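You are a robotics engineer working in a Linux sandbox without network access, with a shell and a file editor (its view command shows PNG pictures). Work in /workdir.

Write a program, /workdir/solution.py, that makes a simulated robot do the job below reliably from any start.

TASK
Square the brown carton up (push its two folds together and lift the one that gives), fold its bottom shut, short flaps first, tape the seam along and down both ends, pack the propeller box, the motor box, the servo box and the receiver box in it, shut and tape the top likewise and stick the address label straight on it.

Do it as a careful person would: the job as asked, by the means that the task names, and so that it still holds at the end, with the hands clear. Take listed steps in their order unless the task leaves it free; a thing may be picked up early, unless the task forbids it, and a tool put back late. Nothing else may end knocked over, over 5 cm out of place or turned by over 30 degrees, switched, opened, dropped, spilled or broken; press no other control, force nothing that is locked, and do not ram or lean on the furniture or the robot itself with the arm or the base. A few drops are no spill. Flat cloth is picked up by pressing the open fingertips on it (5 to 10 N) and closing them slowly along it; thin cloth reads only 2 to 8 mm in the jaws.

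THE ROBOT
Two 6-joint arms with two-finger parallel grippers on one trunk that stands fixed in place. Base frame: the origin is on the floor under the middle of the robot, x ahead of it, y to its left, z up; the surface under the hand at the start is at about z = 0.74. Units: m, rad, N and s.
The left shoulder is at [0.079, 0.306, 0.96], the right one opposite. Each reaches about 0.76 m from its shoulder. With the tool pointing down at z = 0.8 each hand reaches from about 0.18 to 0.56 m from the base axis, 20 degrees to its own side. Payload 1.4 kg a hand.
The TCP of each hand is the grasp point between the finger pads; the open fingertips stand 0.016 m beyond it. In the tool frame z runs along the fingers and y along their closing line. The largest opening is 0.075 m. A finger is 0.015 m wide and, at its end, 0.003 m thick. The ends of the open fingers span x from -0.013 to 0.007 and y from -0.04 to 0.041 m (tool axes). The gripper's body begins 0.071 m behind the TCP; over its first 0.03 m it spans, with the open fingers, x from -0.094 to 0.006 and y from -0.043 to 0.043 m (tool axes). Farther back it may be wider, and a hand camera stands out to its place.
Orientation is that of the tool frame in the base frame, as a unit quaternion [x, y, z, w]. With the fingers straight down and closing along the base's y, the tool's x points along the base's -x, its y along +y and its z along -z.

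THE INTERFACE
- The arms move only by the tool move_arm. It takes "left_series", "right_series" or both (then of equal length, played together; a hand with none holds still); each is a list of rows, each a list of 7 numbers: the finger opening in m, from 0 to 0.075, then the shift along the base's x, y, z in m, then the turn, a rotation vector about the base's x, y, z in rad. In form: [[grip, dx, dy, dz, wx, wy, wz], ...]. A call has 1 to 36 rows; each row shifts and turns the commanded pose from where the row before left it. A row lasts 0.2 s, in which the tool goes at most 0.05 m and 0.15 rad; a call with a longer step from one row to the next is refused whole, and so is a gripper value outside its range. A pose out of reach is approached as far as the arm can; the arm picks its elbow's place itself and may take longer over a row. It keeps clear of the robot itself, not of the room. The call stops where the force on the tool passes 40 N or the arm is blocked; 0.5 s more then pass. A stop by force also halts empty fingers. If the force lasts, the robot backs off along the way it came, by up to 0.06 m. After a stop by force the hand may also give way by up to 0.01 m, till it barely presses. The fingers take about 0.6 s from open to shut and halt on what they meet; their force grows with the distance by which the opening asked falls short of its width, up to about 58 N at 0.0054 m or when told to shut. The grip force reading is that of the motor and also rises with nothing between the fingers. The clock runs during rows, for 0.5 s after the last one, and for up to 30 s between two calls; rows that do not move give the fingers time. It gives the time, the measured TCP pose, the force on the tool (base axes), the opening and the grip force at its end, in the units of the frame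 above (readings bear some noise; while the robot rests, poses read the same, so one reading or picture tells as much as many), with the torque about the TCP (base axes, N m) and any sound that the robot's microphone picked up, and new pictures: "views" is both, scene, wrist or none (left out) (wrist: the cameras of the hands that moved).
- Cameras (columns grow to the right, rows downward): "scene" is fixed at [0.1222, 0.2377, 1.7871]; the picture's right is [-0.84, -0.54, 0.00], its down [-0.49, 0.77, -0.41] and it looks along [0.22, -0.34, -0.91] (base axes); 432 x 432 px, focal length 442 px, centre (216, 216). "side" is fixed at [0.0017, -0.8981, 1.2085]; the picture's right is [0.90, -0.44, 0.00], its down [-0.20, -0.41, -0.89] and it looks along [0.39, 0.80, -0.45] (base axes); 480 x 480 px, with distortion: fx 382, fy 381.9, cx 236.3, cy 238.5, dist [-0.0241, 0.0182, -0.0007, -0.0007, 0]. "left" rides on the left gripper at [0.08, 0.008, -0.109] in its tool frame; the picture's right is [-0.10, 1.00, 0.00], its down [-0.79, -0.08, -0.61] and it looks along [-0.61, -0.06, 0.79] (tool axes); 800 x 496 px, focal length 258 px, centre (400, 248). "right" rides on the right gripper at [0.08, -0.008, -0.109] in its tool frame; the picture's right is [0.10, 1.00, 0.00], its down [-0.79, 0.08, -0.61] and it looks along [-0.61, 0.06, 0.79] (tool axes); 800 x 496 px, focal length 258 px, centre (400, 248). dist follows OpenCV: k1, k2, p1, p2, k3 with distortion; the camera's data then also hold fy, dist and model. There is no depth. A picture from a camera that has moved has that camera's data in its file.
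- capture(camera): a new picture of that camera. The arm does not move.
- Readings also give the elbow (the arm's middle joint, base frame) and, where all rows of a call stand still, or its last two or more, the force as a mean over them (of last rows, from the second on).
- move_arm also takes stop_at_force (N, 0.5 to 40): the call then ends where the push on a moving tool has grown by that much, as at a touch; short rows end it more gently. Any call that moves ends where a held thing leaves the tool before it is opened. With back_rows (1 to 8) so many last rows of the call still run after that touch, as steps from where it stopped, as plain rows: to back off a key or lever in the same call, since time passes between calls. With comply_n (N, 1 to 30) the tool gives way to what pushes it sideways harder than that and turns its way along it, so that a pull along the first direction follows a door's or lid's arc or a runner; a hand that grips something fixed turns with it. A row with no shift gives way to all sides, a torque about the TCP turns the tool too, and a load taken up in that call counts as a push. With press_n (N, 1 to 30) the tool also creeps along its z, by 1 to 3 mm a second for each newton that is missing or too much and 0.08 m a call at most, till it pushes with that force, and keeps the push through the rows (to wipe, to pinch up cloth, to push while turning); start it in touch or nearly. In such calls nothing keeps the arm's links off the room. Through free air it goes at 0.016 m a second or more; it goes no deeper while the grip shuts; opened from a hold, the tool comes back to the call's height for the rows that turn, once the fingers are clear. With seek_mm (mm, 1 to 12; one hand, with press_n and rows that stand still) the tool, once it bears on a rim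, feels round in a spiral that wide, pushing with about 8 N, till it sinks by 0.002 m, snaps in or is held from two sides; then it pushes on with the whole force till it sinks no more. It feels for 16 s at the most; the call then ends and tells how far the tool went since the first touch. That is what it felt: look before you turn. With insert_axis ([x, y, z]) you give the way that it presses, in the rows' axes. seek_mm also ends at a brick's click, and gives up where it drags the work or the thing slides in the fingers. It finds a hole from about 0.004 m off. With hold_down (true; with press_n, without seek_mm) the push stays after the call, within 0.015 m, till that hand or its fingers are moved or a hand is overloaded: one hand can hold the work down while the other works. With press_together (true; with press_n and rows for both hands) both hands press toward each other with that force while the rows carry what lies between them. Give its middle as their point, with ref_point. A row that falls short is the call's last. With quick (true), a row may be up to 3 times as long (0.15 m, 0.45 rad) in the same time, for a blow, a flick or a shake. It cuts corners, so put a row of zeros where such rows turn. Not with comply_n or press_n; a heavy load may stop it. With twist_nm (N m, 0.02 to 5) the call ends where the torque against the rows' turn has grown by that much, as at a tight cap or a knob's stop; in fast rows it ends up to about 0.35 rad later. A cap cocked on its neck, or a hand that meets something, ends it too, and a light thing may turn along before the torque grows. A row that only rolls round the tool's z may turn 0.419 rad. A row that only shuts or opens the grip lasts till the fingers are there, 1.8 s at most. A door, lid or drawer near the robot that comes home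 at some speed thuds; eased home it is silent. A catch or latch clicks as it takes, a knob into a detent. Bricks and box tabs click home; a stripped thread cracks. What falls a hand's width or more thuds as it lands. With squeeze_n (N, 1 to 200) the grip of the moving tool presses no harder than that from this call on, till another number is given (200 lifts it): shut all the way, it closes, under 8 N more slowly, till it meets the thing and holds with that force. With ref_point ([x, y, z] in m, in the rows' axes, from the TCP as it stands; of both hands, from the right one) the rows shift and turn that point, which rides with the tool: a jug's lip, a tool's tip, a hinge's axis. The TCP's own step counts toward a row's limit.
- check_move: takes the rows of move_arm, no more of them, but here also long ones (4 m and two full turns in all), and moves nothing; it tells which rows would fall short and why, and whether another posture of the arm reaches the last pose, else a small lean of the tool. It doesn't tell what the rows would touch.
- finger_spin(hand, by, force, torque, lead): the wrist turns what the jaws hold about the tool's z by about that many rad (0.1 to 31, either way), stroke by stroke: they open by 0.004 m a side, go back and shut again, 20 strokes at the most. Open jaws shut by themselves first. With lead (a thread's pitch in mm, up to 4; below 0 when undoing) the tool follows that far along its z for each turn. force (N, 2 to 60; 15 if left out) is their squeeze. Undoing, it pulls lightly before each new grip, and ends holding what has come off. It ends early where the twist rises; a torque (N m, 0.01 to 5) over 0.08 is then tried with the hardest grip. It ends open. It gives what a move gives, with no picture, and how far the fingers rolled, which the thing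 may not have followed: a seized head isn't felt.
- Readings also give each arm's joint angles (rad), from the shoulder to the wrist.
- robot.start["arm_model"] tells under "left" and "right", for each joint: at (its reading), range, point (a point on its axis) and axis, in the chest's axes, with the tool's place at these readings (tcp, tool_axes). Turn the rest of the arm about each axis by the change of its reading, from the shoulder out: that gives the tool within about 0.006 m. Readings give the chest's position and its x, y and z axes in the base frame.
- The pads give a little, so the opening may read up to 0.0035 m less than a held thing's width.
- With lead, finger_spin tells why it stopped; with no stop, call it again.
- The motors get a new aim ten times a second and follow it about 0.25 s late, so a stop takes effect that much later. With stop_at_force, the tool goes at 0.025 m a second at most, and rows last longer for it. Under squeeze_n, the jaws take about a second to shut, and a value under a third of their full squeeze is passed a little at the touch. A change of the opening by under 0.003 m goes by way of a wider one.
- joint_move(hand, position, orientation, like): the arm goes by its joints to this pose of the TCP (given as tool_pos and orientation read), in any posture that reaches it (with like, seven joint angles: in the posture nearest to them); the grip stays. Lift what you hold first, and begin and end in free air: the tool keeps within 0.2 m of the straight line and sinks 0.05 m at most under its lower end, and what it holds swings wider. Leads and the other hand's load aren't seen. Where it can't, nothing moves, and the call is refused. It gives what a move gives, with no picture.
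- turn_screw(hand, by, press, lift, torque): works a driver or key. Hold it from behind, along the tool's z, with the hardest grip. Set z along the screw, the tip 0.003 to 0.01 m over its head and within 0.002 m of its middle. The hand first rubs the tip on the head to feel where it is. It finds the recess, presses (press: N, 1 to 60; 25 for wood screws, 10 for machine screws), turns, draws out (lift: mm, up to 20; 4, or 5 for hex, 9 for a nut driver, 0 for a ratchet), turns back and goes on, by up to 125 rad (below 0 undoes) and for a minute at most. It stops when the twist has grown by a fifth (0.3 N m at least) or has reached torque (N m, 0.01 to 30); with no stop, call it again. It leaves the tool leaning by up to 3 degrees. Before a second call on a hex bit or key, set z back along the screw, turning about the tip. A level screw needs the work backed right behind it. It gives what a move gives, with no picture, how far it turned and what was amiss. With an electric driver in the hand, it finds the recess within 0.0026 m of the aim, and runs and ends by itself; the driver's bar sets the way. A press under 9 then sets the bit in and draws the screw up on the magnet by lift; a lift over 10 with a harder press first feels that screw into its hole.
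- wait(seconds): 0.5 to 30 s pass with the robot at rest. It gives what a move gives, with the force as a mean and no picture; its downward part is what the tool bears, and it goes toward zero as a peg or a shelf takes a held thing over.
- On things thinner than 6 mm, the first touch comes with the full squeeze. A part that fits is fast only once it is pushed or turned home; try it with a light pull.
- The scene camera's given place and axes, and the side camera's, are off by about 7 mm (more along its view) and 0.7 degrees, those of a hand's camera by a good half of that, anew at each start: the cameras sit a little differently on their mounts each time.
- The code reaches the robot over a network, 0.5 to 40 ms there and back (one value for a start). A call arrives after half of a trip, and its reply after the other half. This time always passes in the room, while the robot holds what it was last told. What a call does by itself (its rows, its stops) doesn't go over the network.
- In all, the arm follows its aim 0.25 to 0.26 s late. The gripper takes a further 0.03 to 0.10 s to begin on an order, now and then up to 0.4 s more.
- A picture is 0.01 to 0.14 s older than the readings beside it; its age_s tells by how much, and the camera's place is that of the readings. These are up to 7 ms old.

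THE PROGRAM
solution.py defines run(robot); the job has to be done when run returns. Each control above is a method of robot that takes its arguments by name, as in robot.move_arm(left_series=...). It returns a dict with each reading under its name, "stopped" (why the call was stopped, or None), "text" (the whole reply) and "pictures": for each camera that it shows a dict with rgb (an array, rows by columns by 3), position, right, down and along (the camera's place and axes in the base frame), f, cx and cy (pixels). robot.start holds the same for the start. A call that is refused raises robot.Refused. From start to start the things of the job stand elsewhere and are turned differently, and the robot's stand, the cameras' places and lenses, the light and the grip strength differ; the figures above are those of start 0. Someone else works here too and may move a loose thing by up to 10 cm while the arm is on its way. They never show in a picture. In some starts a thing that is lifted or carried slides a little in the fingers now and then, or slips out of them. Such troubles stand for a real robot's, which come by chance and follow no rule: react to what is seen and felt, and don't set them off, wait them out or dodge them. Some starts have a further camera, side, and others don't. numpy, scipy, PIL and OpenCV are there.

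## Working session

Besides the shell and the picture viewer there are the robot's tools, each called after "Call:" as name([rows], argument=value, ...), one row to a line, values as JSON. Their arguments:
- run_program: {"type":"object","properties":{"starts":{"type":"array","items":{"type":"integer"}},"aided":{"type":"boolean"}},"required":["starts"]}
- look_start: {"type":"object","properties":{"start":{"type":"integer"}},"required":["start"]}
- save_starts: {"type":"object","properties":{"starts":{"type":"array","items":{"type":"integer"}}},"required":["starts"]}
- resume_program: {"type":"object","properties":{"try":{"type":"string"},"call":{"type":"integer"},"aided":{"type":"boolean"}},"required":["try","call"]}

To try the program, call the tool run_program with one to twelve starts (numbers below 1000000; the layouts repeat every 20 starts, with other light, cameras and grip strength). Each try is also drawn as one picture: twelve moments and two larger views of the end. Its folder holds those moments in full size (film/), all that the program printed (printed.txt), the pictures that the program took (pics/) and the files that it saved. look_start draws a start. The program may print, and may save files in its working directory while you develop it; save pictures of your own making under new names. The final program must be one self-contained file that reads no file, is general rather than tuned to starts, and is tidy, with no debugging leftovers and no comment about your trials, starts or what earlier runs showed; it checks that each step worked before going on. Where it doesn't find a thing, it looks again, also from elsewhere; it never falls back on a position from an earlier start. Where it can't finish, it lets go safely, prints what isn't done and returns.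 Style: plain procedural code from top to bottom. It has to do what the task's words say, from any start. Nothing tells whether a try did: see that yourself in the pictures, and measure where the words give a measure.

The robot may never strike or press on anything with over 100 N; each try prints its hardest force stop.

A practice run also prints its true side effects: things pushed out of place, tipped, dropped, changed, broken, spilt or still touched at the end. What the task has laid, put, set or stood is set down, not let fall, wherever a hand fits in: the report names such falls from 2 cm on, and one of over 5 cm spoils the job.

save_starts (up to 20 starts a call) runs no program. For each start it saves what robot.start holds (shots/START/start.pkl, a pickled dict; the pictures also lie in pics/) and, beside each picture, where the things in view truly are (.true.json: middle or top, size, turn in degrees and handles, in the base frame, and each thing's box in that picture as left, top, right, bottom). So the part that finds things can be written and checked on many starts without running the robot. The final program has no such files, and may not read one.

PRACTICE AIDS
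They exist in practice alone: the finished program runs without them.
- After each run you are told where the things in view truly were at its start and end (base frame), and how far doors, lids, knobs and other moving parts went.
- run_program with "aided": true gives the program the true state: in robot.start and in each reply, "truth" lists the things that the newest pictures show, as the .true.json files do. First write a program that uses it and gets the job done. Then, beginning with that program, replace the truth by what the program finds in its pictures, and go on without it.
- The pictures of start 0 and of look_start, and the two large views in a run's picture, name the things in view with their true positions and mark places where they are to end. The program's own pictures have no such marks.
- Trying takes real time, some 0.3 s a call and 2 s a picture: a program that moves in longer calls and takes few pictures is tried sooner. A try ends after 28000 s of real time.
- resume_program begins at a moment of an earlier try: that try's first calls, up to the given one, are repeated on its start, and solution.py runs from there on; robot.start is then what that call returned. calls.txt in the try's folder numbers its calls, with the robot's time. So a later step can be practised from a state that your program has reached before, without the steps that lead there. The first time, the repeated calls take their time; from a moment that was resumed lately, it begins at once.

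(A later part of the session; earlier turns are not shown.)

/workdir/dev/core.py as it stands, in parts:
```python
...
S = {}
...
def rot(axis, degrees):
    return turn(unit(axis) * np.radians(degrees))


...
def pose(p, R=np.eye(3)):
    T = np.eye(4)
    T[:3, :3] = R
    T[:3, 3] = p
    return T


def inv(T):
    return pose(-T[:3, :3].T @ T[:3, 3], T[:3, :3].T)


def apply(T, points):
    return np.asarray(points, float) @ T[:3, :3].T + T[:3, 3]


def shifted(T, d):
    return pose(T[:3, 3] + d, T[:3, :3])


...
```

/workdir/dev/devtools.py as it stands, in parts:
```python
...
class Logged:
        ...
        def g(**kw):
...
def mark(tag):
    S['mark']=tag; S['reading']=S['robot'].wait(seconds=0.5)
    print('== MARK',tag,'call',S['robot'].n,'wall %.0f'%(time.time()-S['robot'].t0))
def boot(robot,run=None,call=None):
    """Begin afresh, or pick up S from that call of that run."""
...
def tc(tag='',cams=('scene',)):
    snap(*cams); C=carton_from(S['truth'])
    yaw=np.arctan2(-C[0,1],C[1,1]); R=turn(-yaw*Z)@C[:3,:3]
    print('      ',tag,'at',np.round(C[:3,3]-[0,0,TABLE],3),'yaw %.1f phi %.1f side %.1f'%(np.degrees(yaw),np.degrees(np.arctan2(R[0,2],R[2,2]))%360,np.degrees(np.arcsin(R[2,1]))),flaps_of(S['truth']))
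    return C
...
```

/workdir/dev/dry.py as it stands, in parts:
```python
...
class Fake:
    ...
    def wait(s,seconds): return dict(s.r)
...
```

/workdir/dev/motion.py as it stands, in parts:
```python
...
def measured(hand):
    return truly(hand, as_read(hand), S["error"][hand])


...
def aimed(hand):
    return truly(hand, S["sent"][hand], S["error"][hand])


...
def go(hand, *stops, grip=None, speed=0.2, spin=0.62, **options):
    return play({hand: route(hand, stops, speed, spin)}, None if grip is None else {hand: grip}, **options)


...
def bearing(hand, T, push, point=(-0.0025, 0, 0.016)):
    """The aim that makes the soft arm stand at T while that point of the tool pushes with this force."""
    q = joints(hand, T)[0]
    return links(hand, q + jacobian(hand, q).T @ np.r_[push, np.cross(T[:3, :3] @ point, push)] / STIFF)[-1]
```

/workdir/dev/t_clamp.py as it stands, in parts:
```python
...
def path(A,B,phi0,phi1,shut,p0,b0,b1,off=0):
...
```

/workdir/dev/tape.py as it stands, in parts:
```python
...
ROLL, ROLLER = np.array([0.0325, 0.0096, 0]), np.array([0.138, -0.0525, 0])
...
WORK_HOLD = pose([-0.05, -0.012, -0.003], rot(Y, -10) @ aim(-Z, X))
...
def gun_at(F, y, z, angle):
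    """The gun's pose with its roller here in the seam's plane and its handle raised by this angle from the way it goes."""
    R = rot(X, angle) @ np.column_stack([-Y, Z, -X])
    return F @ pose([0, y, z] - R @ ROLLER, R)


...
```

View /workdir/tmp/m.png

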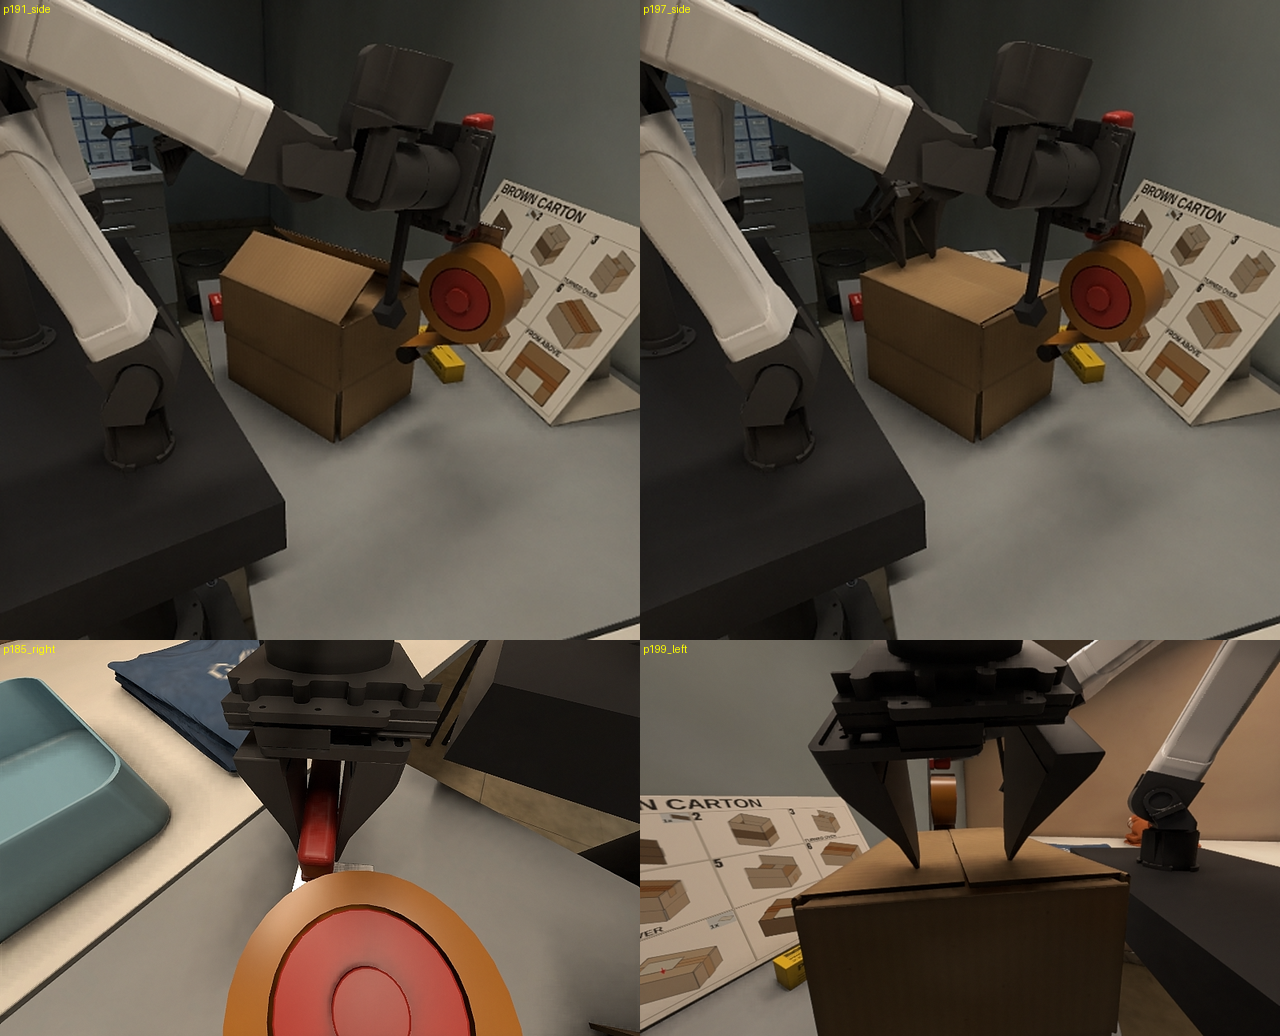

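```bash
cd /workdir; cat > solution.py <<'E'
import sys; sys.path.insert(0,'/workdir/dev')
from devtools import *
from tape import *
def run(robot):
    boot(robot,'033',200); top=0.1863; F=S['F']; up=top+BOARD
    P=apply(inv(WORK_HOLD),ROLLER)
    def roller(): return apply(inv(F)@measured('right'),P)
    def show(tag,cams=('side',)):
        tc(tag,cams); print('        roller',(roller()*1e3).round(),[ (t['name'],{k:v for k,v in t.items() if k not in('name','box')}) for t in S['truth'] if 'tape' in t['name'] and 'gun' not in t['name']])
    T0=gun_at(F,-END-0.045,top-0.055,92)@WORK_HOLD
    A=aimed('right'); D=pose(A[:3,3]-T0[:3,3],A[:3,:3]@T0[:3,:3].T)
    def at(y,z,a,fy=0,fz=0):
        T=gun_at(F,y,z,a)@WORK_HOLD
        T=pose(T[:3,3]+D[:3,3],D[:3,:3]@T[:3,:3])
        return bearing('right',T,F[:3,:3]@[0,fy,fz],P)
    r=0.012
    show('start')
    go('right',at(-END-r-0.01,top-0.055,92),speed=0.04); show('near')
    go('right',at(-END-r,top-0.055,92,2),speed=0.04); show('touch')
    go('right',at(-END-r,top-0.03,92,2),speed=0.04); show('rise')
    go('right',at(-END-r,up,90,2),speed=0.04); show('edge')
    go('right',at(-END-r*.7,up+r*.7,86,2,-1),at(-END,up+r,82,1,-3),at(-END+0.03,up+r,78,1,-4),speed=0.04); show('over')
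    go('right',at(-0.03,up+r,78,1,-4),speed=0.04); show('top',('side','scene','left','right'))
    mark('mid')
E
python3 dev/dry.py 033 200
```

```text
dry run ok, t = 296.1
```

Call:
resume_program(try="033_start2", call=200, aided=true)

```text
start 2: the program ran to its end; ended at 299 s after 17 calls; force stops 0; side effects: parcel back bottom is still touched; parcel front bottom is still touched; parcel gun is still touched; picture: runs/034_start2/film.png
truly, at the start (base frame, m): brown carton middle [0.401, -0.038, 0.742], turned -103.0 degrees; propeller box middle [0.577, -0.165, 0.757], turned -105.0 degrees; brown carton inside top [0.357, -0.029, 0.828], turned -103.0 degrees; motor box middle [0.305, 0.18, 0.76], turned 82.0 degrees; servo box middle [0.456, 0.267, 0.758], turned -66.0 degrees; receiver box middle [0.465, 0.155, 0.753], turned 115.0 degrees; address label middle [0.581, 0.193, 0.815], turned -103.0 degrees; brown carton back bottom flap middle [0.272, -0.184, 0.752], turned to 0.0 degrees (shut 90.0, open 0.0); brown carton back wall middle [0.364, -0.204, 0.752], turned to 178.0 degrees (shut 90.0, open 0.0); brown carton front bottom flap middle [0.309, -0.018, 0.742], turned to 0.0 degrees (shut 90.0, open 0.0); brown carton right bottom flap middle [0.268, -0.219, 0.745], turned to -0.0 degrees (shut 90.0, open 0.0); brown carton left bottom flap middle [0.321, 0.016, 0.749], turned to 0.0 degrees (shut 90.0, open 0.0); brown carton right wall middle [0.356, -0.239, 0.745], turned to 2.0 degrees (shut 90.0, open 0.0); brown carton left wall middle [0.409, -0.004, 0.749], turned to 2.0 degrees (shut 90.0, open 0.0); brown carton back top flap middle [0.455, -0.225, 0.752], turned to 0.0 degrees (shut 90.0, open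 0.0); brown carton front top flap middle [0.493, -0.059, 0.742], turned to 0.0 degrees (shut 90.0, open 0.0)
truly, at the end (base frame, m): brown carton middle [0.277, -0.158, 0.876], turned -71.0 degrees; propeller box middle [0.577, -0.165, 0.757], turned -105.0 degrees; brown carton inside top [0.359, -0.13, 0.921], turned -71.0 degrees; motor box middle [0.305, 0.18, 0.76], turned 82.0 degrees; servo box middle [0.456, 0.267, 0.758], turned -66.0 degrees; receiver box middle [0.465, 0.155, 0.753], turned 115.0 degrees; address label middle [0.581, 0.193, 0.815], turned -103.0 degrees; brown carton left bottom flap middle [0.334, -0.059, 0.923], turned to 90.3 degrees (shut 90.0, open 0.0); red tape gun middle [0.373, -0.18, 1.09], turned -74.0 degrees; brown carton left wall middle [0.321, -0.018, 0.876], turned to 87.7 degrees (shut 90.0, open 0.0); brown carton front bottom flap middle [0.318, -0.144, 0.927], turned to 90.0 degrees (shut 90.0, open 0.0); brown carton back bottom flap middle [0.403, -0.122, 0.927], turned to 90.3 degrees (shut 90.0, open 0.0); brown carton back wall middle [0.444, -0.108, 0.876], turned to 92.3 degrees (shut 90.0, open 0.0); brown carton left top flap middle [0.321, -0.018, 0.786], turned to -0.0 degrees (shut 90.0, open 0.0); brown carton right bottom flap middle [0.387, -0.207, 0.922], turned to 91.8 degrees (shut 90.0, open 0.0); brown carton front top flap middle [0.275, -0.159, 0.783], turned to -2.7 degrees (shut 90.0, open 0.0)
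truly, parts that move: brown carton back bottom flap turns from 90 (shut) to 0 (open) degrees: 0 at the start, 0 to 90.3 on the way, 90.3 at the end; brown carton back wall turns from 90 (shut) to 0 (open) degrees: 178 at the start, 92.3 to 178 on the way, 92.3 at the end; brown carton front bottom flap turns from 90 (shut) to 0 (open) degrees: 0 at the start, 0 to 90 on the way, 90 at the end; brown carton right bottom flap turns from 90 (shut) to 0 (open) degrees: -0 at the start, -0 to 91.8 on the way, 91.8 at the end; brown carton left bottom flap turns from 90 (shut) to 0 (open) degrees: 0 at the start, 0 to 90.3 on the way, 90.3 at the end; brown carton right wall turns from 90 (shut) to 0 (open) degrees: 2 at the start, 2 to 87.7 on the way, 87.7 at the end; brown carton left wall turns from 90 (shut) to 0 (open) degrees: 2 at the start, 2 to 87.7 on the way, 87.7 at the end; brown carton back top flap turns from 90 (shut) to 0 (open) degrees: 0 at the start, 0 to 3 on the way, 3 at the end
```

```bash
cd /workdir; dev/V 4 400 side:120,90,420,360
```

```text
resumed; off by [array([-0.5, -0.3, -0.2]), array([-1.1,  0.7, -2.3])]
       start at [ 0.358 -0.134  0.136] yaw 18.2 phi 180.1 side 0.1 BB=90 BW=92 FB=89 LB=90 LW=88 RB=92 RW=88
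        roller [   3. -167.  135.] []
#202 t=288.6 R e=[ -5  -2 -18] a=4.0 F=[ 2 -2 -3] g=0.0219 
       near at [ 0.358 -0.134  0.136] yaw 18.2 phi 180.1 side 0.1 BB=90 BW=92 FB=89 LB=90 LW=88 RB=92 RW=88
        roller [   7. -147.  138.] []
#204 t=289.8 R e=[ -2 -10 -12] a=3.7 F=[ 2 -1 -3] g=0.0219 
       touch at [ 0.358 -0.134  0.136] yaw 18.2 phi 180.1 side 0.1 BB=90 BW=92 FB=89 LB=90 LW=88 RB=92 RW=88
        roller [   7. -134.  139.] []
#206 t=291.2 R e=[ -2 -10 -15] a=4.0 F=[ 1 -1 -6] g=0.0219 
       rise at [ 0.358 -0.134  0.136] yaw 18.1 phi 180.2 side 0.2 BB=90 BW=92 FB=89 FT=-2 LB=90 LW=88 RB=92
        roller [   7. -135.  162.] []
#208 t=292.9 R e=[ -5  -4 -17] a=4.0 F=[ 0 -1 -7] g=0.0219 
       edge at [ 0.359 -0.134  0.136] yaw 17.9 phi 180.2 side 0.1 BB=90 BW=92 FB=89 FT=-2 LB=90 LW=88 RB=92
        roller [   2. -120.  195.] []
#210 t=295.9 R e=[-4 -1 -8] a=2.0 F=[1 0 0] g=0.0219 
       over at [ 0.359 -0.133  0.136] yaw 18.0 phi 180.2 side 0.2 BB=90 BW=92 FB=90 FT=-2 LB=90 LW=88 RB=92
        roller [ -7. -84. 193.] []
#212 t=298.1 R e=[ -5  -4 -12] a=2.3 F=[-1 -1 -3] g=0.0219 
       top at [ 0.36  -0.133  0.136] yaw 18.0 phi 180.2 side 0.1 BB=90 BW=92 FB=90 FT=-3 LB=90 LW=88 RB=92
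        roller [ -8. -36. 192.] []
#217 t=299.5 
== MARK mid call 217 wall 30
(1600, 720)
```

View /workdir/tmp/m.png

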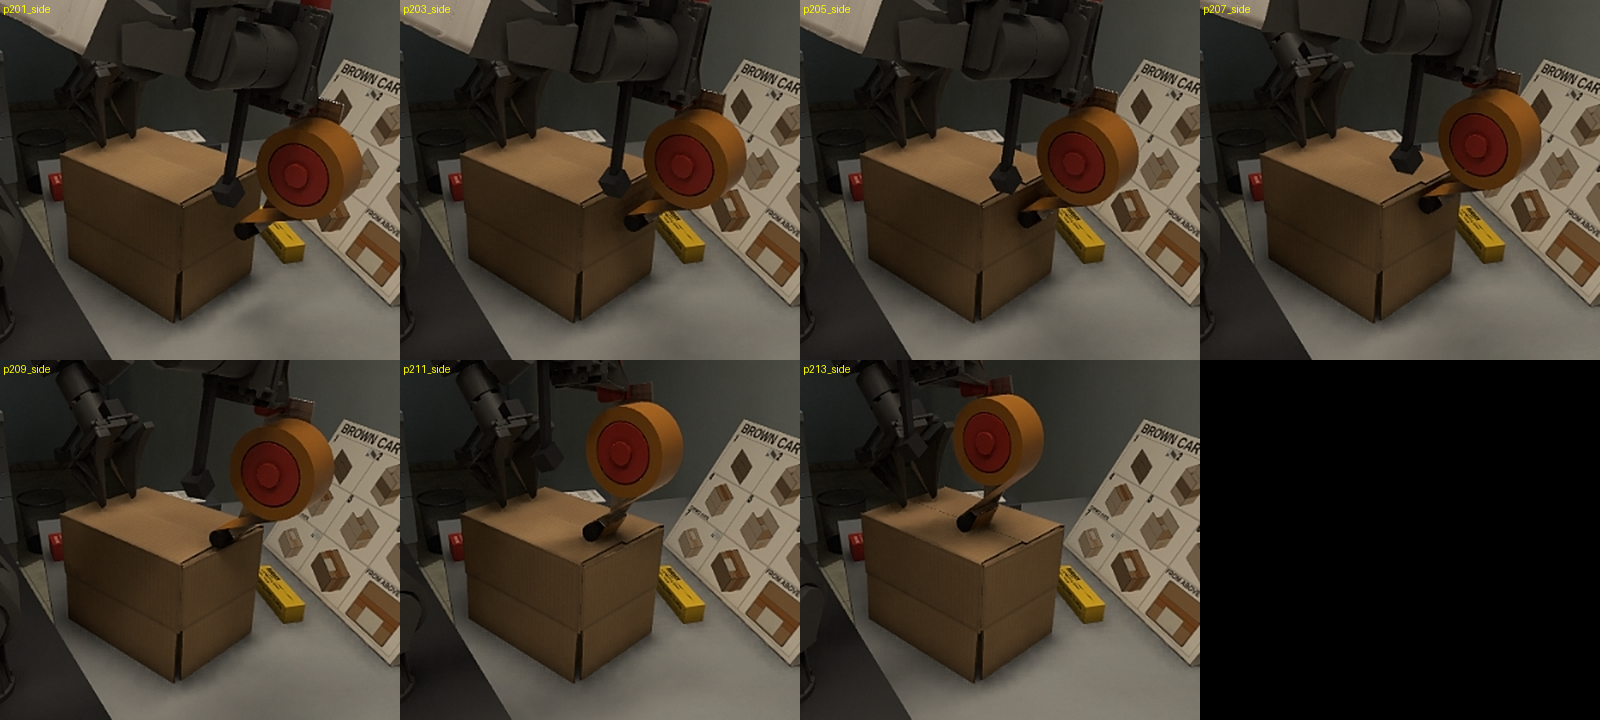

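```bash
cd /workdir; python3 dev/mont.py 34 3 600 205:250,130,400,290 211:200,100,350,260 213:170,90,320,250 215:250,100,550,300 216:200,130,600,430; ls runs/034_start2/*.png runs/034_start2/film
```

```text
(1800, 1090)
runs/034_start2/film.png
runs/034_start2/p201_side.png
runs/034_start2/p203_side.png
runs/034_start2/p205_side.png
runs/034_start2/p207_side.png
runs/034_start2/p209_side.png
runs/034_start2/p211_side.png
runs/034_start2/p213_side.png
runs/034_start2/p214_scene.png
runs/034_start2/p215_left.png
runs/034_start2/p216_right.png

runs/034_start2/film:
00_237s.png
01_250s.png
02_250s.png
03_264s.png
04_264s.png
05_281s.png
06_281s.png
07_298s.png
08_298s.png
09_298s.png
10_298s.png
11_299s.png
```

View /workdir/tmp/m.png

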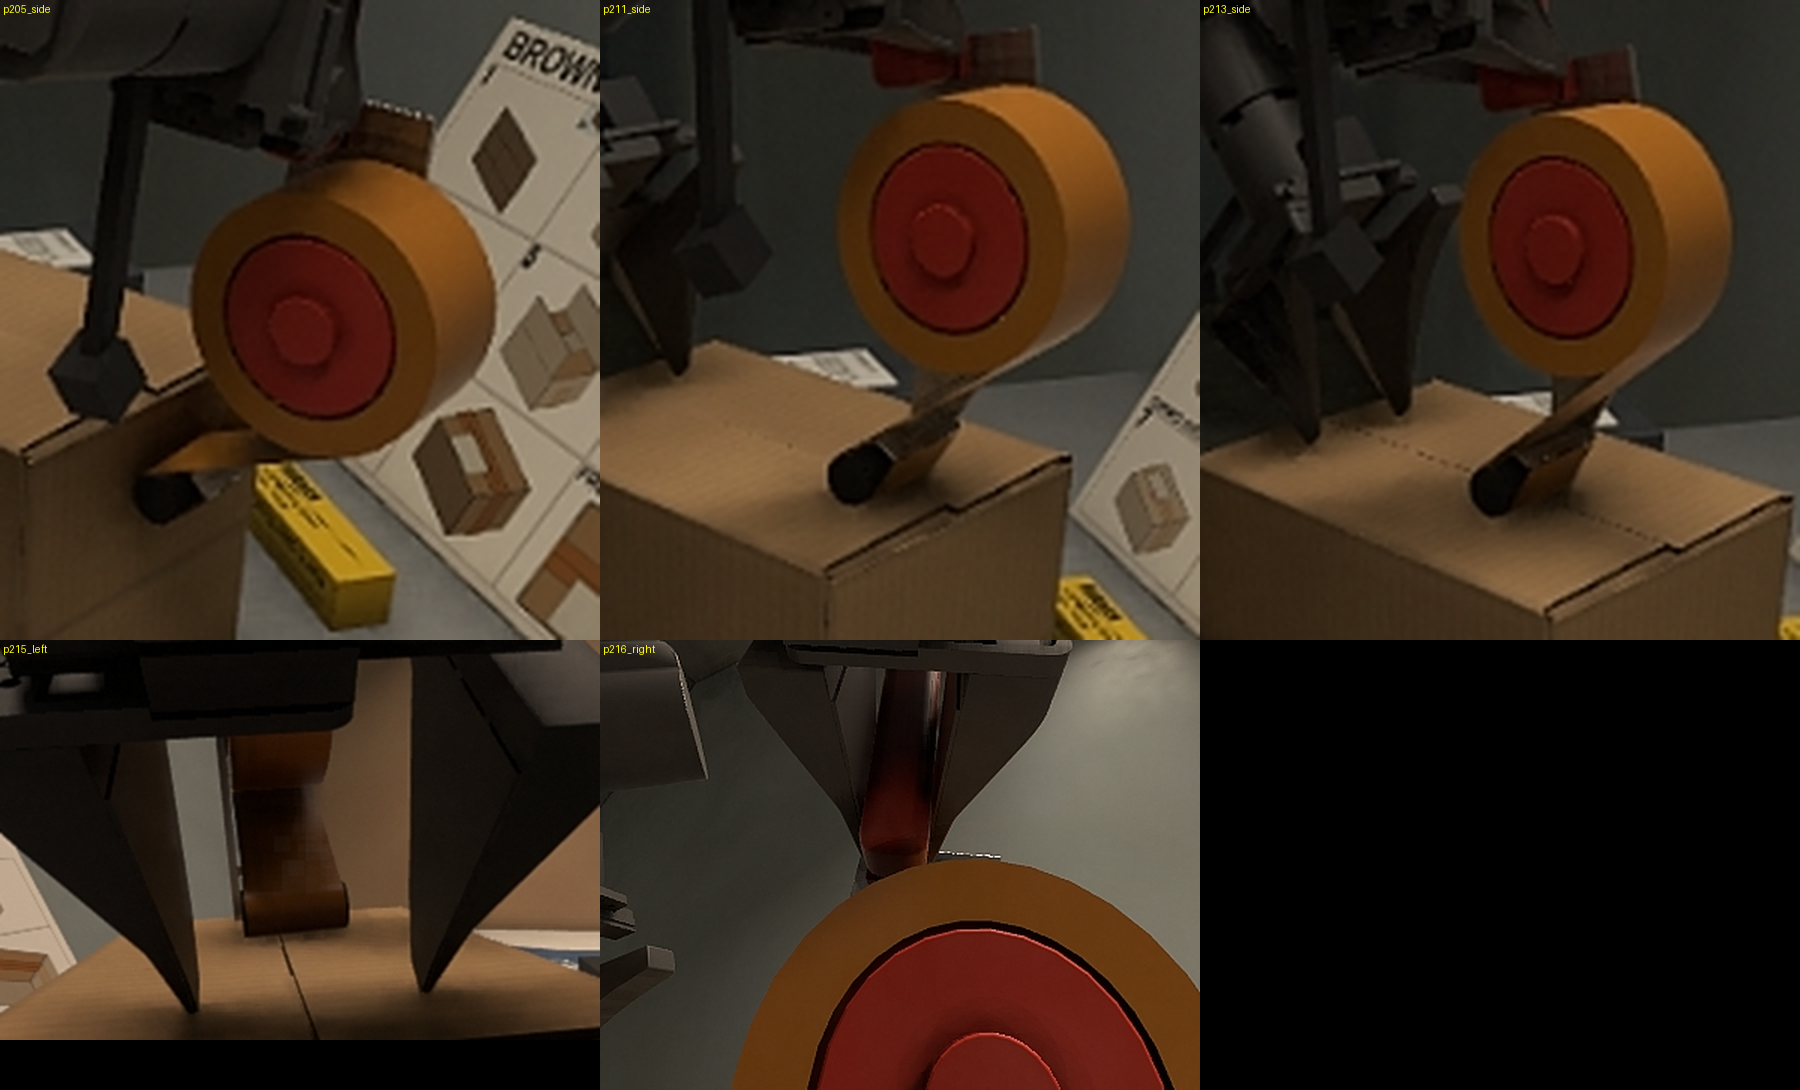

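```bash
cd /workdir; python3 dev/mont.py 33 2 900 169:150,100,650,496 176:150,100,650,496 184:200,150,480,400 168:200,200,480,450; grep -il gun shots/*/pics/*right*.true.json | head -20
```

```text
(1800, 1515)
shots/1/pics/000_right.true.json
shots/10/pics/000_right.true.json
shots/15/pics/000_right.true.json
shots/18/pics/000_right.true.json
shots/6/pics/000_right.true.json
```

View /workdir/tmp/m.png

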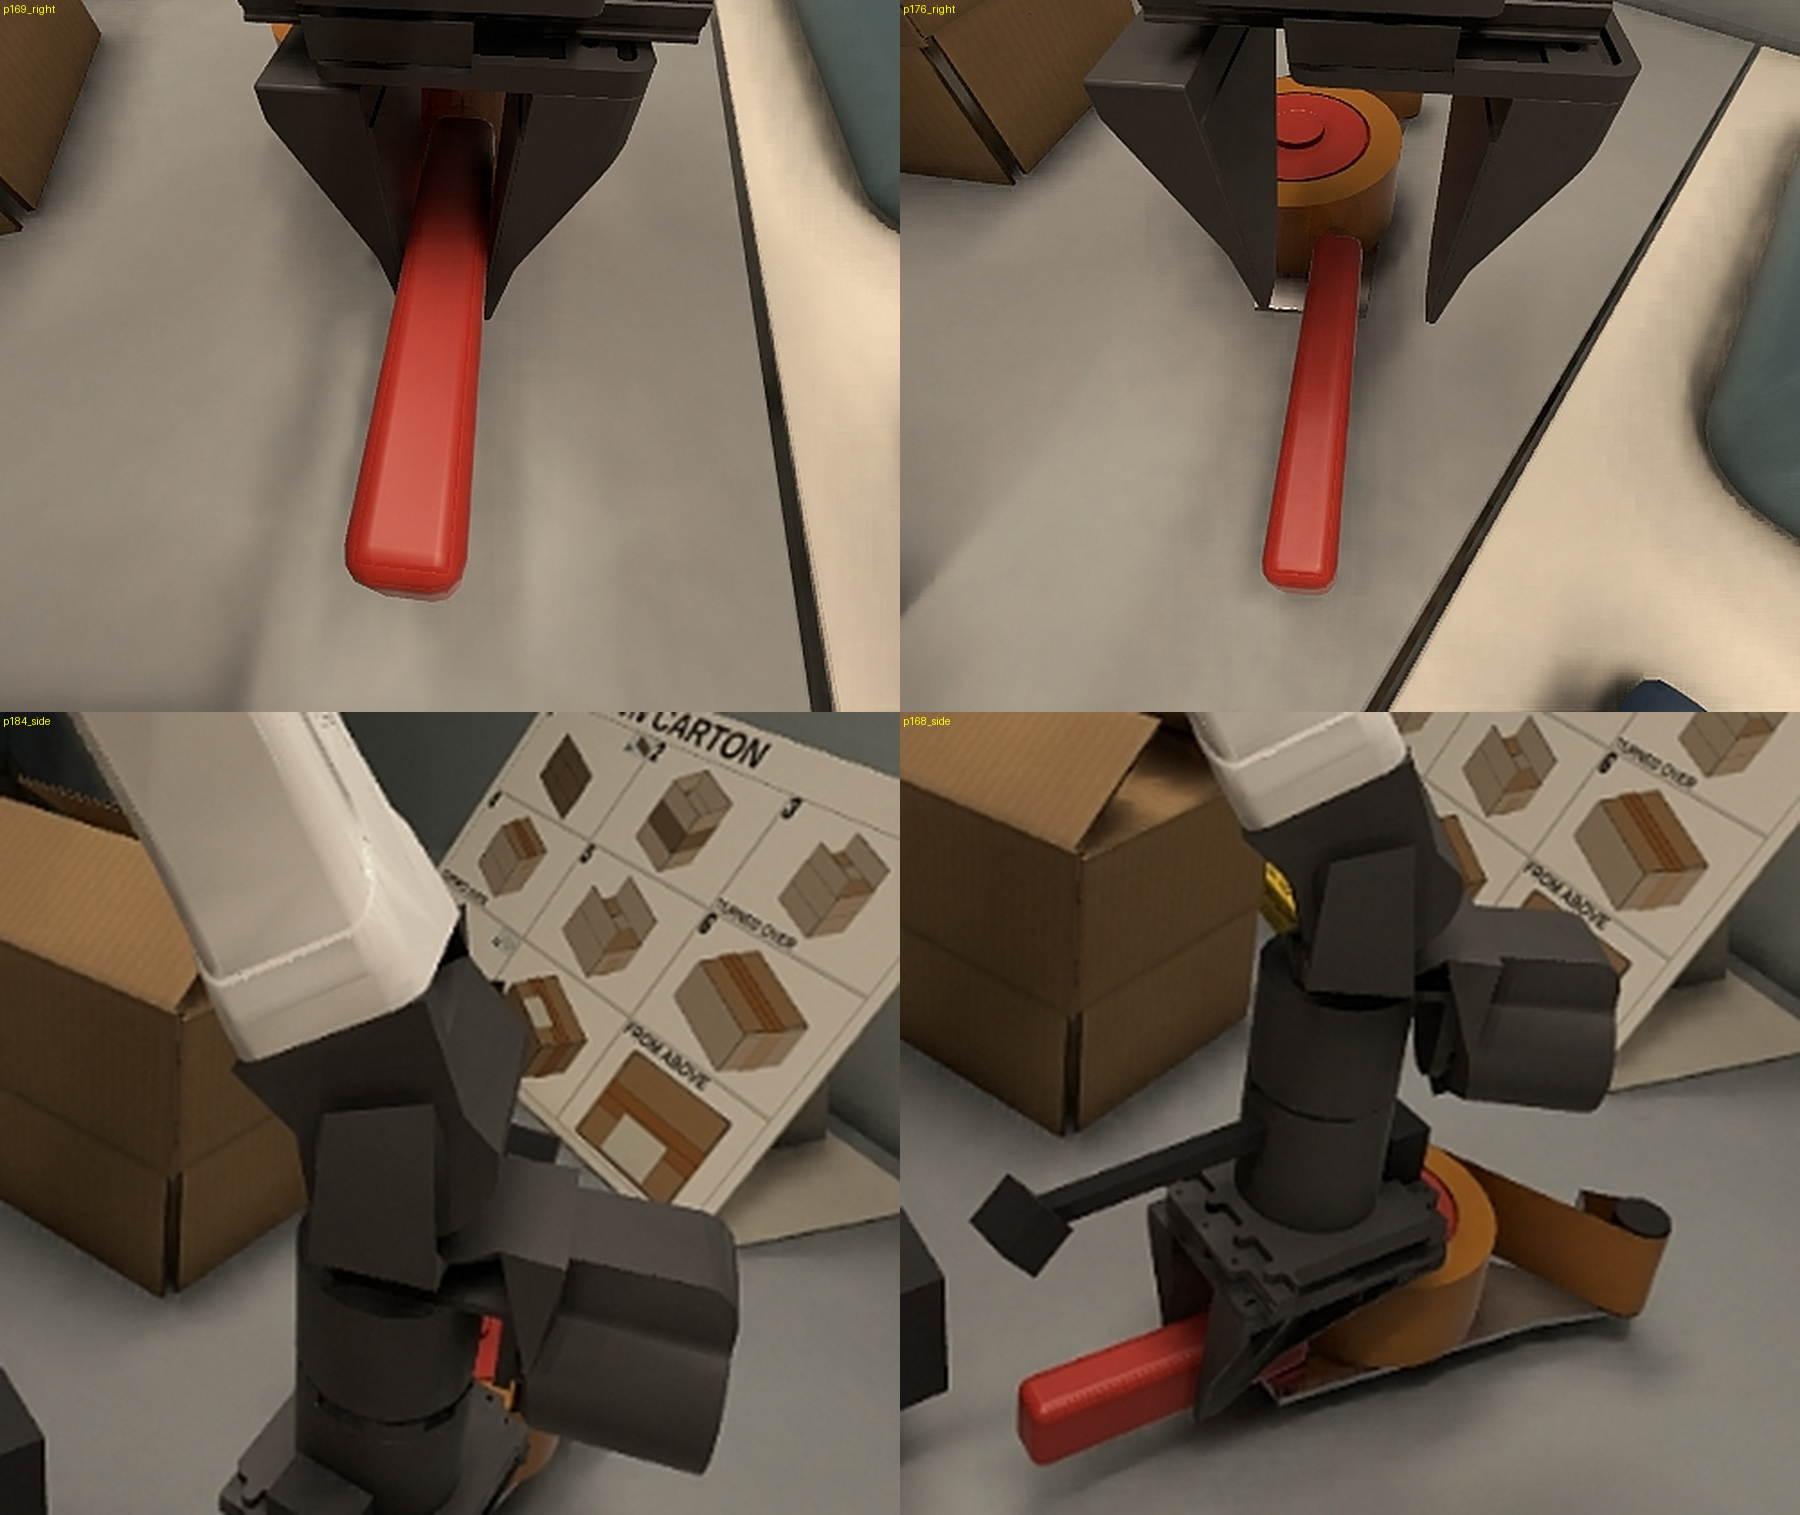

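```bash
cd /workdir; cat > solution.py <<'E'
import sys; sys.path.insert(0,'/workdir/dev')
from devtools import *
from tape import *
def run(robot):
    boot(robot,'034',217); top=0.1863; F=S['F']; up=top+BOARD
    P=apply(inv(WORK_HOLD),ROLLER)
    def roller(): return apply(inv(F)@measured('right'),P)
    def show(tag,cams=('side',)):
        tc(tag,cams); print('        roller',(roller()*1e3).round(),[ (t['name'],{k:v for k,v in t.items() if k not in('name','box')}) for t in S['truth'] if 'tape' in t['name'] and 'gun' not in t['name']])
    D=pose([0.007,0.004,0.018],rot(F[:3,:3]@[0,1,0],-4.0))
    def at(y,z,a,fy=0,fz=0):
        T=gun_at(F,y,z,a)@WORK_HOLD
        T=pose(T[:3,3]+D[:3,3],D[:3,:3]@T[:3,:3])
        return bearing('right',T,F[:3,:3]@[0,fy,fz],P)
    r=0.012
    for a,f in ((78,10),(78,18),(100,8)):
        go('right',at(-0.06,up+r+0.02,a),at(-0.095,up+r+0.02,a),speed=0.08); print(roller())
        go('right',at(-0.095,up+r,a,0,-f),speed=0.04); S['robot'].wait(seconds=2); print(roller())
        go('right',at(-0.05,up+r,a,1,-f),speed=0.03); show((a,f),('side','left'))
    mark('mid')
E
python3 dev/dry.py 034 217
```

```text
dry run ok, t = 321.4
```

Call:
resume_program(try="034_start2", call=217, aided=true)

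```text
start 2: the program ran to its end; ended at 331 s after 19 calls; force stops 0; side effects: parcel back bottom is still touched; parcel front bottom is still touched; parcel gun is still touched; picture: runs/035_start2/film.png
truly, at the start (base frame, m): brown carton middle [0.401, -0.038, 0.742], turned -103.0 degrees; propeller box middle [0.577, -0.165, 0.757], turned -105.0 degrees; brown carton inside top [0.357, -0.029, 0.828], turned -103.0 degrees; motor box middle [0.305, 0.18, 0.76], turned 82.0 degrees; servo box middle [0.456, 0.267, 0.758], turned -66.0 degrees; receiver box middle [0.465, 0.155, 0.753], turned 115.0 degrees; address label middle [0.581, 0.193, 0.815], turned -103.0 degrees; brown carton back bottom flap middle [0.272, -0.184, 0.752], turned to 0.0 degrees (shut 90.0, open 0.0); brown carton back wall middle [0.364, -0.204, 0.752], turned to 178.0 degrees (shut 90.0, open 0.0); brown carton front bottom flap middle [0.309, -0.018, 0.742], turned to 0.0 degrees (shut 90.0, open 0.0); brown carton right bottom flap middle [0.268, -0.219, 0.745], turned to -0.0 degrees (shut 90.0, open 0.0); brown carton left bottom flap middle [0.321, 0.016, 0.749], turned to 0.0 degrees (shut 90.0, open 0.0); brown carton right wall middle [0.356, -0.239, 0.745], turned to 2.0 degrees (shut 90.0, open 0.0); brown carton left wall middle [0.409, -0.004, 0.749], turned to 2.0 degrees (shut 90.0, open 0.0); brown carton back top flap middle [0.455, -0.225, 0.752], turned to 0.0 degrees (shut 90.0, open 0.0); brown carton front top flap middle [0.493, -0.059, 0.742], turned to 0.0 degrees (shut 90.0, open 0.0)
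truly, at the end (base frame, m): brown carton middle [0.281, -0.157, 0.876], turned -71.0 degrees; propeller box middle [0.577, -0.165, 0.757], turned -105.0 degrees; brown carton inside top [0.363, -0.129, 0.921], turned -71.0 degrees; motor box middle [0.305, 0.18, 0.76], turned 82.0 degrees; servo box middle [0.456, 0.267, 0.758], turned -66.0 degrees; receiver box middle [0.465, 0.155, 0.753], turned 115.0 degrees; address label middle [0.581, 0.193, 0.815], turned -103.0 degrees; brown carton left bottom flap middle [0.337, -0.058, 0.922], turned to 91.7 degrees (shut 90.0, open 0.0); red tape gun middle [0.396, -0.255, 1.069], turned 116.0 degrees; brown carton left wall middle [0.325, -0.017, 0.876], turned to 87.7 degrees (shut 90.0, open 0.0); brown carton front bottom flap middle [0.322, -0.143, 0.927], turned to 90.3 degrees (shut 90.0, open 0.0); brown carton back bottom flap middle [0.407, -0.121, 0.927], turned to 90.3 degrees (shut 90.0, open 0.0); brown carton back wall middle [0.448, -0.107, 0.876], turned to 92.3 degrees (shut 90.0, open 0.0); brown carton left top flap middle [0.325, -0.017, 0.786], turned to -0.0 degrees (shut 90.0, open 0.0); brown carton right bottom flap middle [0.391, -0.206, 0.922], turned to 91.8 degrees (shut 90.0, open 0.0); brown carton front top flap middle [0.277, -0.158, 0.783], turned to -5.2 degrees (shut 90.0, open 0.0)
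truly, parts that move: brown carton back bottom flap turns from 90 (shut) to 0 (open) degrees: 0 at the start, 0 to 90.3 on the way, 90.3 at the end; brown carton back wall turns from 90 (shut) to 0 (open) degrees: 178 at the start, 92.3 to 178 on the way, 92.3 at the end; brown carton front bottom flap turns from 90 (shut) to 0 (open) degrees: 0 at the start, 0 to 90.4 on the way, 90.3 at the end; brown carton right bottom flap turns from 90 (shut) to 0 (open) degrees: -0 at the start, -0 to 91.8 on the way, 91.8 at the end; brown carton left bottom flap turns from 90 (shut) to 0 (open) degrees: 0 at the start, 0 to 92.3 on the way, 91.7 at the end; brown carton right wall turns from 90 (shut) to 0 (open) degrees: 2 at the start, 2 to 87.7 on the way, 87.7 at the end; brown carton left wall turns from 90 (shut) to 0 (open) degrees: 2 at the start, 2 to 87.7 on the way, 87.7 at the end; brown carton back top flap turns from 90 (shut) to 0 (open) degrees: 0 at the start, 0 to 0 on the way, 0 at the end
```

```bash
cd /workdir; dev/V 3 500 side:150,90,370,280
```

```text
resumed; off by [array([-0.1,  0.2, -0.2]), array([0. , 0. , 0.2])]
#218 t=301.4 R e=[ -5  -7 -21] a=4.9 F=[ 0  1 -7] g=0.0219 
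[ 0.0009 -0.0955  0.219 ]
#219 t=304.1 R e=[ 9  0 28] a=7.1 F=[0 0 8] g=0.0219  {'heard': 'rip'}
#220 t=306.7 
[-0.0117 -0.0909  0.1864]
#221 t=308.8 R e=[ 9 -2 26] a=6.8 F=[ 0 -2  9] g=0.0219  {'heard': 'rip'}
       (78, 10) at [ 0.363 -0.132  0.136] yaw 17.9 phi 180.2 side 0.1 BB=90 BW=92 FB=90 FT=-4 LB=90 LW=88 RB=92
        roller [-11. -58. 187.] []
#224 t=311.3 R e=[ -6  -7 -27] a=6.2 F=[ 1  1 -5] g=0.0219 
[-0.0053 -0.0941  0.2134]
#225 t=315.5 R e=[31  6 65] a=16.9 F=[-3 -1 16] g=0.022 
#226 t=318.0 
[-0.0171 -0.0893  0.1785]
#227 t=319.9 R e=[30  2 62] a=16.1 F=[ 0 -2 16] g=0.0219 
       (78, 18) at [ 0.365 -0.132  0.136] yaw 17.9 phi 180.1 side 0.1 BB=90 BW=92 FB=90 FT=-6 LB=92 LW=88 RB=92
        roller [-17. -71. 180.] []
#230 t=323.1 R e=[ -6  -7 -25] a=6.3 F=[-2  1 -6] g=0.0219 
[-0.0018 -0.092   0.2179]
#231 t=325.1 R e=[-1 -1  4] a=2.0 F=[-1  0  5] g=0.022 
#232 t=327.6 
[-0.007  -0.0883  0.1916]
#233 t=330.1 R e=[ 4 -3 14] a=3.4 F=[0 0 2] g=0.0219  {'heard': 'rip, rip'}
       (100, 8) at [ 0.364 -0.132  0.136] yaw 18.0 phi 180.2 side 0.1 BB=90 BW=92 FB=90 FT=-5 LB=92 LW=88 RB=92
        roller [ -6. -48. 192.] []
#236 t=331.3 
== MARK mid call 236 wall 48
(1500, 431)
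```

View /workdir/tmp/m.png

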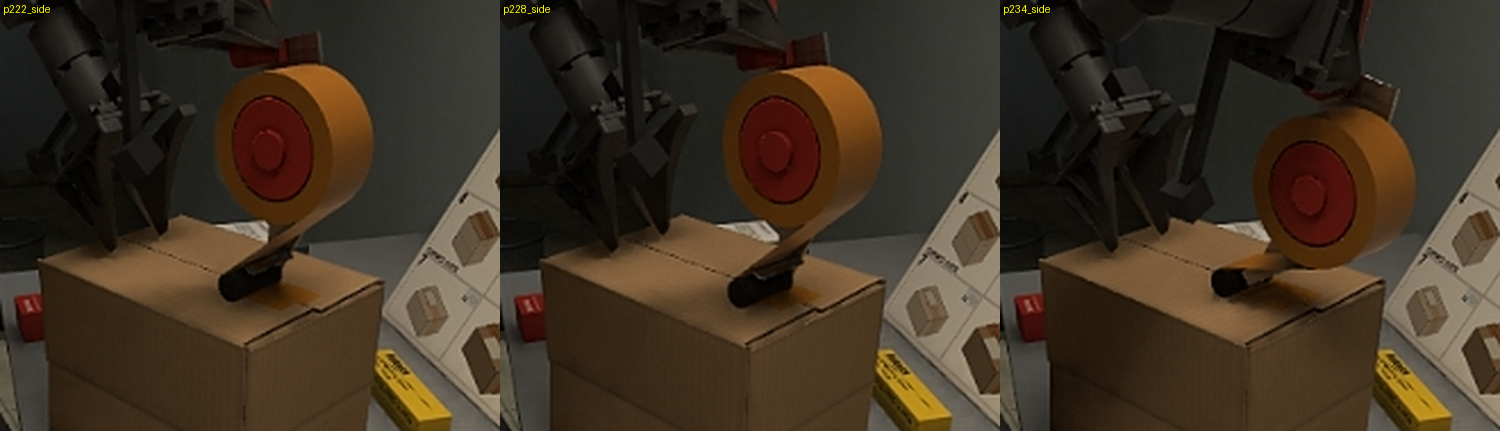

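```bash
cd /workdir; python3 dev/mont.py 35 3 600 223:290,110,490,270 229:290,110,490,270 235:290,110,490,270 222:220,170,330,250 228:220,170,330,250 234:220,170,330,250; python3 - <<'E'
import pickle
with open('/workdir/runs/035_start2/log.pkl','rb') as f:
    while True:
        try: e=pickle.load(f)
        except EOFError: break
        if e[0] in (219,): print(e[3]['text'][:1500])
        if e[0] in (222,228,234): print([ (t['name'],t['centre'],t.get('yaw'),t.get('tilt'),t.get('size')) for t in e[3]['truth'] if 'brown' not in t['name'] and 'box' not in t['name']])
E
```

```text
(1800, 916)
t: 304.1
left_tool_pos: [0.3309, -0.0481, 0.9432]
left_orientation: [0.562, 0.742, -0.213, 0.296]
left_force: [-2.2, 4.0, 18.3]
left_moment: [0.03, -0.27, 0.05]
left_finger_gap: 0.0598
left_grip_force: 0.1
left_joint angles: [0.834, 0.213, 0.0, 1.862, 0.372, 1.278, -0.356]
left_elbow: [0.1072, 0.2458, 1.2188]
right_tool_pos: [0.3873, -0.2184, 1.1228]
right_orientation: [-0.176, 0.758, 0.018, 0.627]
right_force: [0.0, 0.2, 8.4]
right_moment: [0.06, 0.22, -0.01]
right_finger_gap: 0.0219
right_grip_force: 54.9
right_joint angles: [0.279, -0.637, 0.0, 2.274, 0.148, 1.592, -0.195]
right_elbow: [-0.0733, -0.3401, 1.1713]
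right joints allow a turn about the tool's z of: [2.269, -1.92]
chest position: [-0.0003, 0.0001, 0.96]
chest axes: [[1.0, 0.0, 0.0004], [0.0, 1.0, -0.0002], [-0.0004, 0.0002, 1.0]]
heard: rip
stops so far: 1, the hardest at 42 N
[('address label', [0.581, 0.193, 0.815], -103.0, 0, [0.076, 0.114, 0.0]), ('red tape gun', [0.379, -0.205, 1.09], -76.0, 89, [0.307, 0.125, 0.058])]
[('address label', [0.581, 0.193, 0.815], -103.0, 0, [0.076, 0.114, 0.0]), ('red tape gun', [0.379, -0.214, 1.09], -80.0, 88, [0.307, 0.125, 0.058])]
[('address label', [0.581, 0.193, 0.815], -103.0, 0, [0.076, 0.114, 0.0]), ('red tape gun', [0.397, -0.255, 1.069], 115.0, 89, [0.307, 0.125, 0.058])]
```

View /workdir/tmp/m.png

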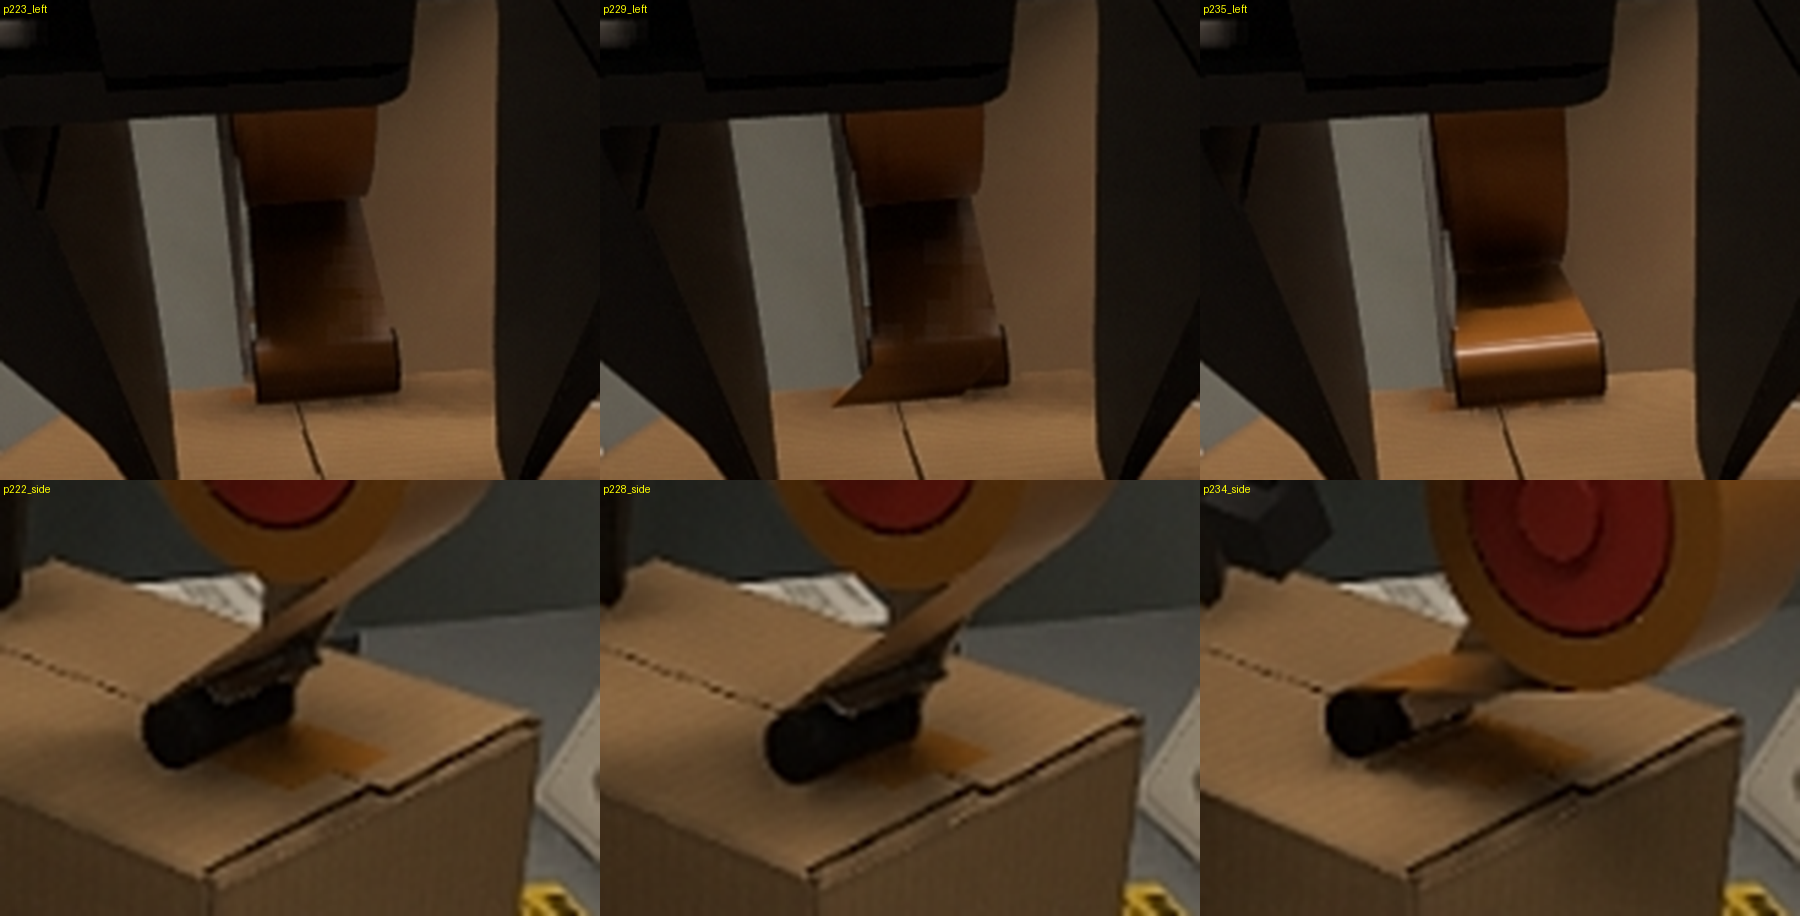

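```bash
cd /workdir; cat > dev/tt.py <<'E'
from devtools import *
from tape import *
P=apply(inv(WORK_HOLD),ROLLER); r=0.012
def roller(): return apply(inv(S['F'])@measured('right'),P)
def show(tag,cams=('side',)):
    tc(tag,cams); g=[t for t in S['truth'] if 'gun' in t['name']]
    G=measured('right')@inv(WORK_HOLD)
    print('        roller',(roller()*1e3).round(),'true-meas',g and (S['F'][:3,:3].T@(g[0]['centre']-G[:3,3])*1e3).round(),'M',np.round(S['F'][:3,:3].T@S['reading']['right_moment'],2))
def at(y,z,a,fy=0,fz=0,x=0):
    F=S['F']; T=shifted(gun_at(F,y,z,a),x*F[:3,0])@WORK_HOLD
    W=bearing('right',T,4.5*Z,apply(inv(WORK_HOLD),[0.03,0,0]))
    return bearing('right',W,F[:3,:3]@[0,fy,fz],P)
E
cat > solution.py <<'E'
import sys; sys.path.insert(0,'/workdir/dev')
from tt import *
def run(robot):
    boot(robot,'033',200); top=0.1863; F=S['F']; up=top+BOARD
    go('right',at(-END-0.04,top-0.06,125),speed=0.08); show('ready')
    go('right',at(-END-r,top-0.06,125),speed=0.04); show('touch')
    z=top-0.06
    for f in (2,3.5,5,6.5,8):
        z+=0.005
        go('right',at(-END-r,z-0.005,125,f),at(-END-r,z,125,f),speed=0.03); show(f)
    mark('mid')
E
python3 dev/dry.py 033 200
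```

```text
dry run ok, t = 295.0
```

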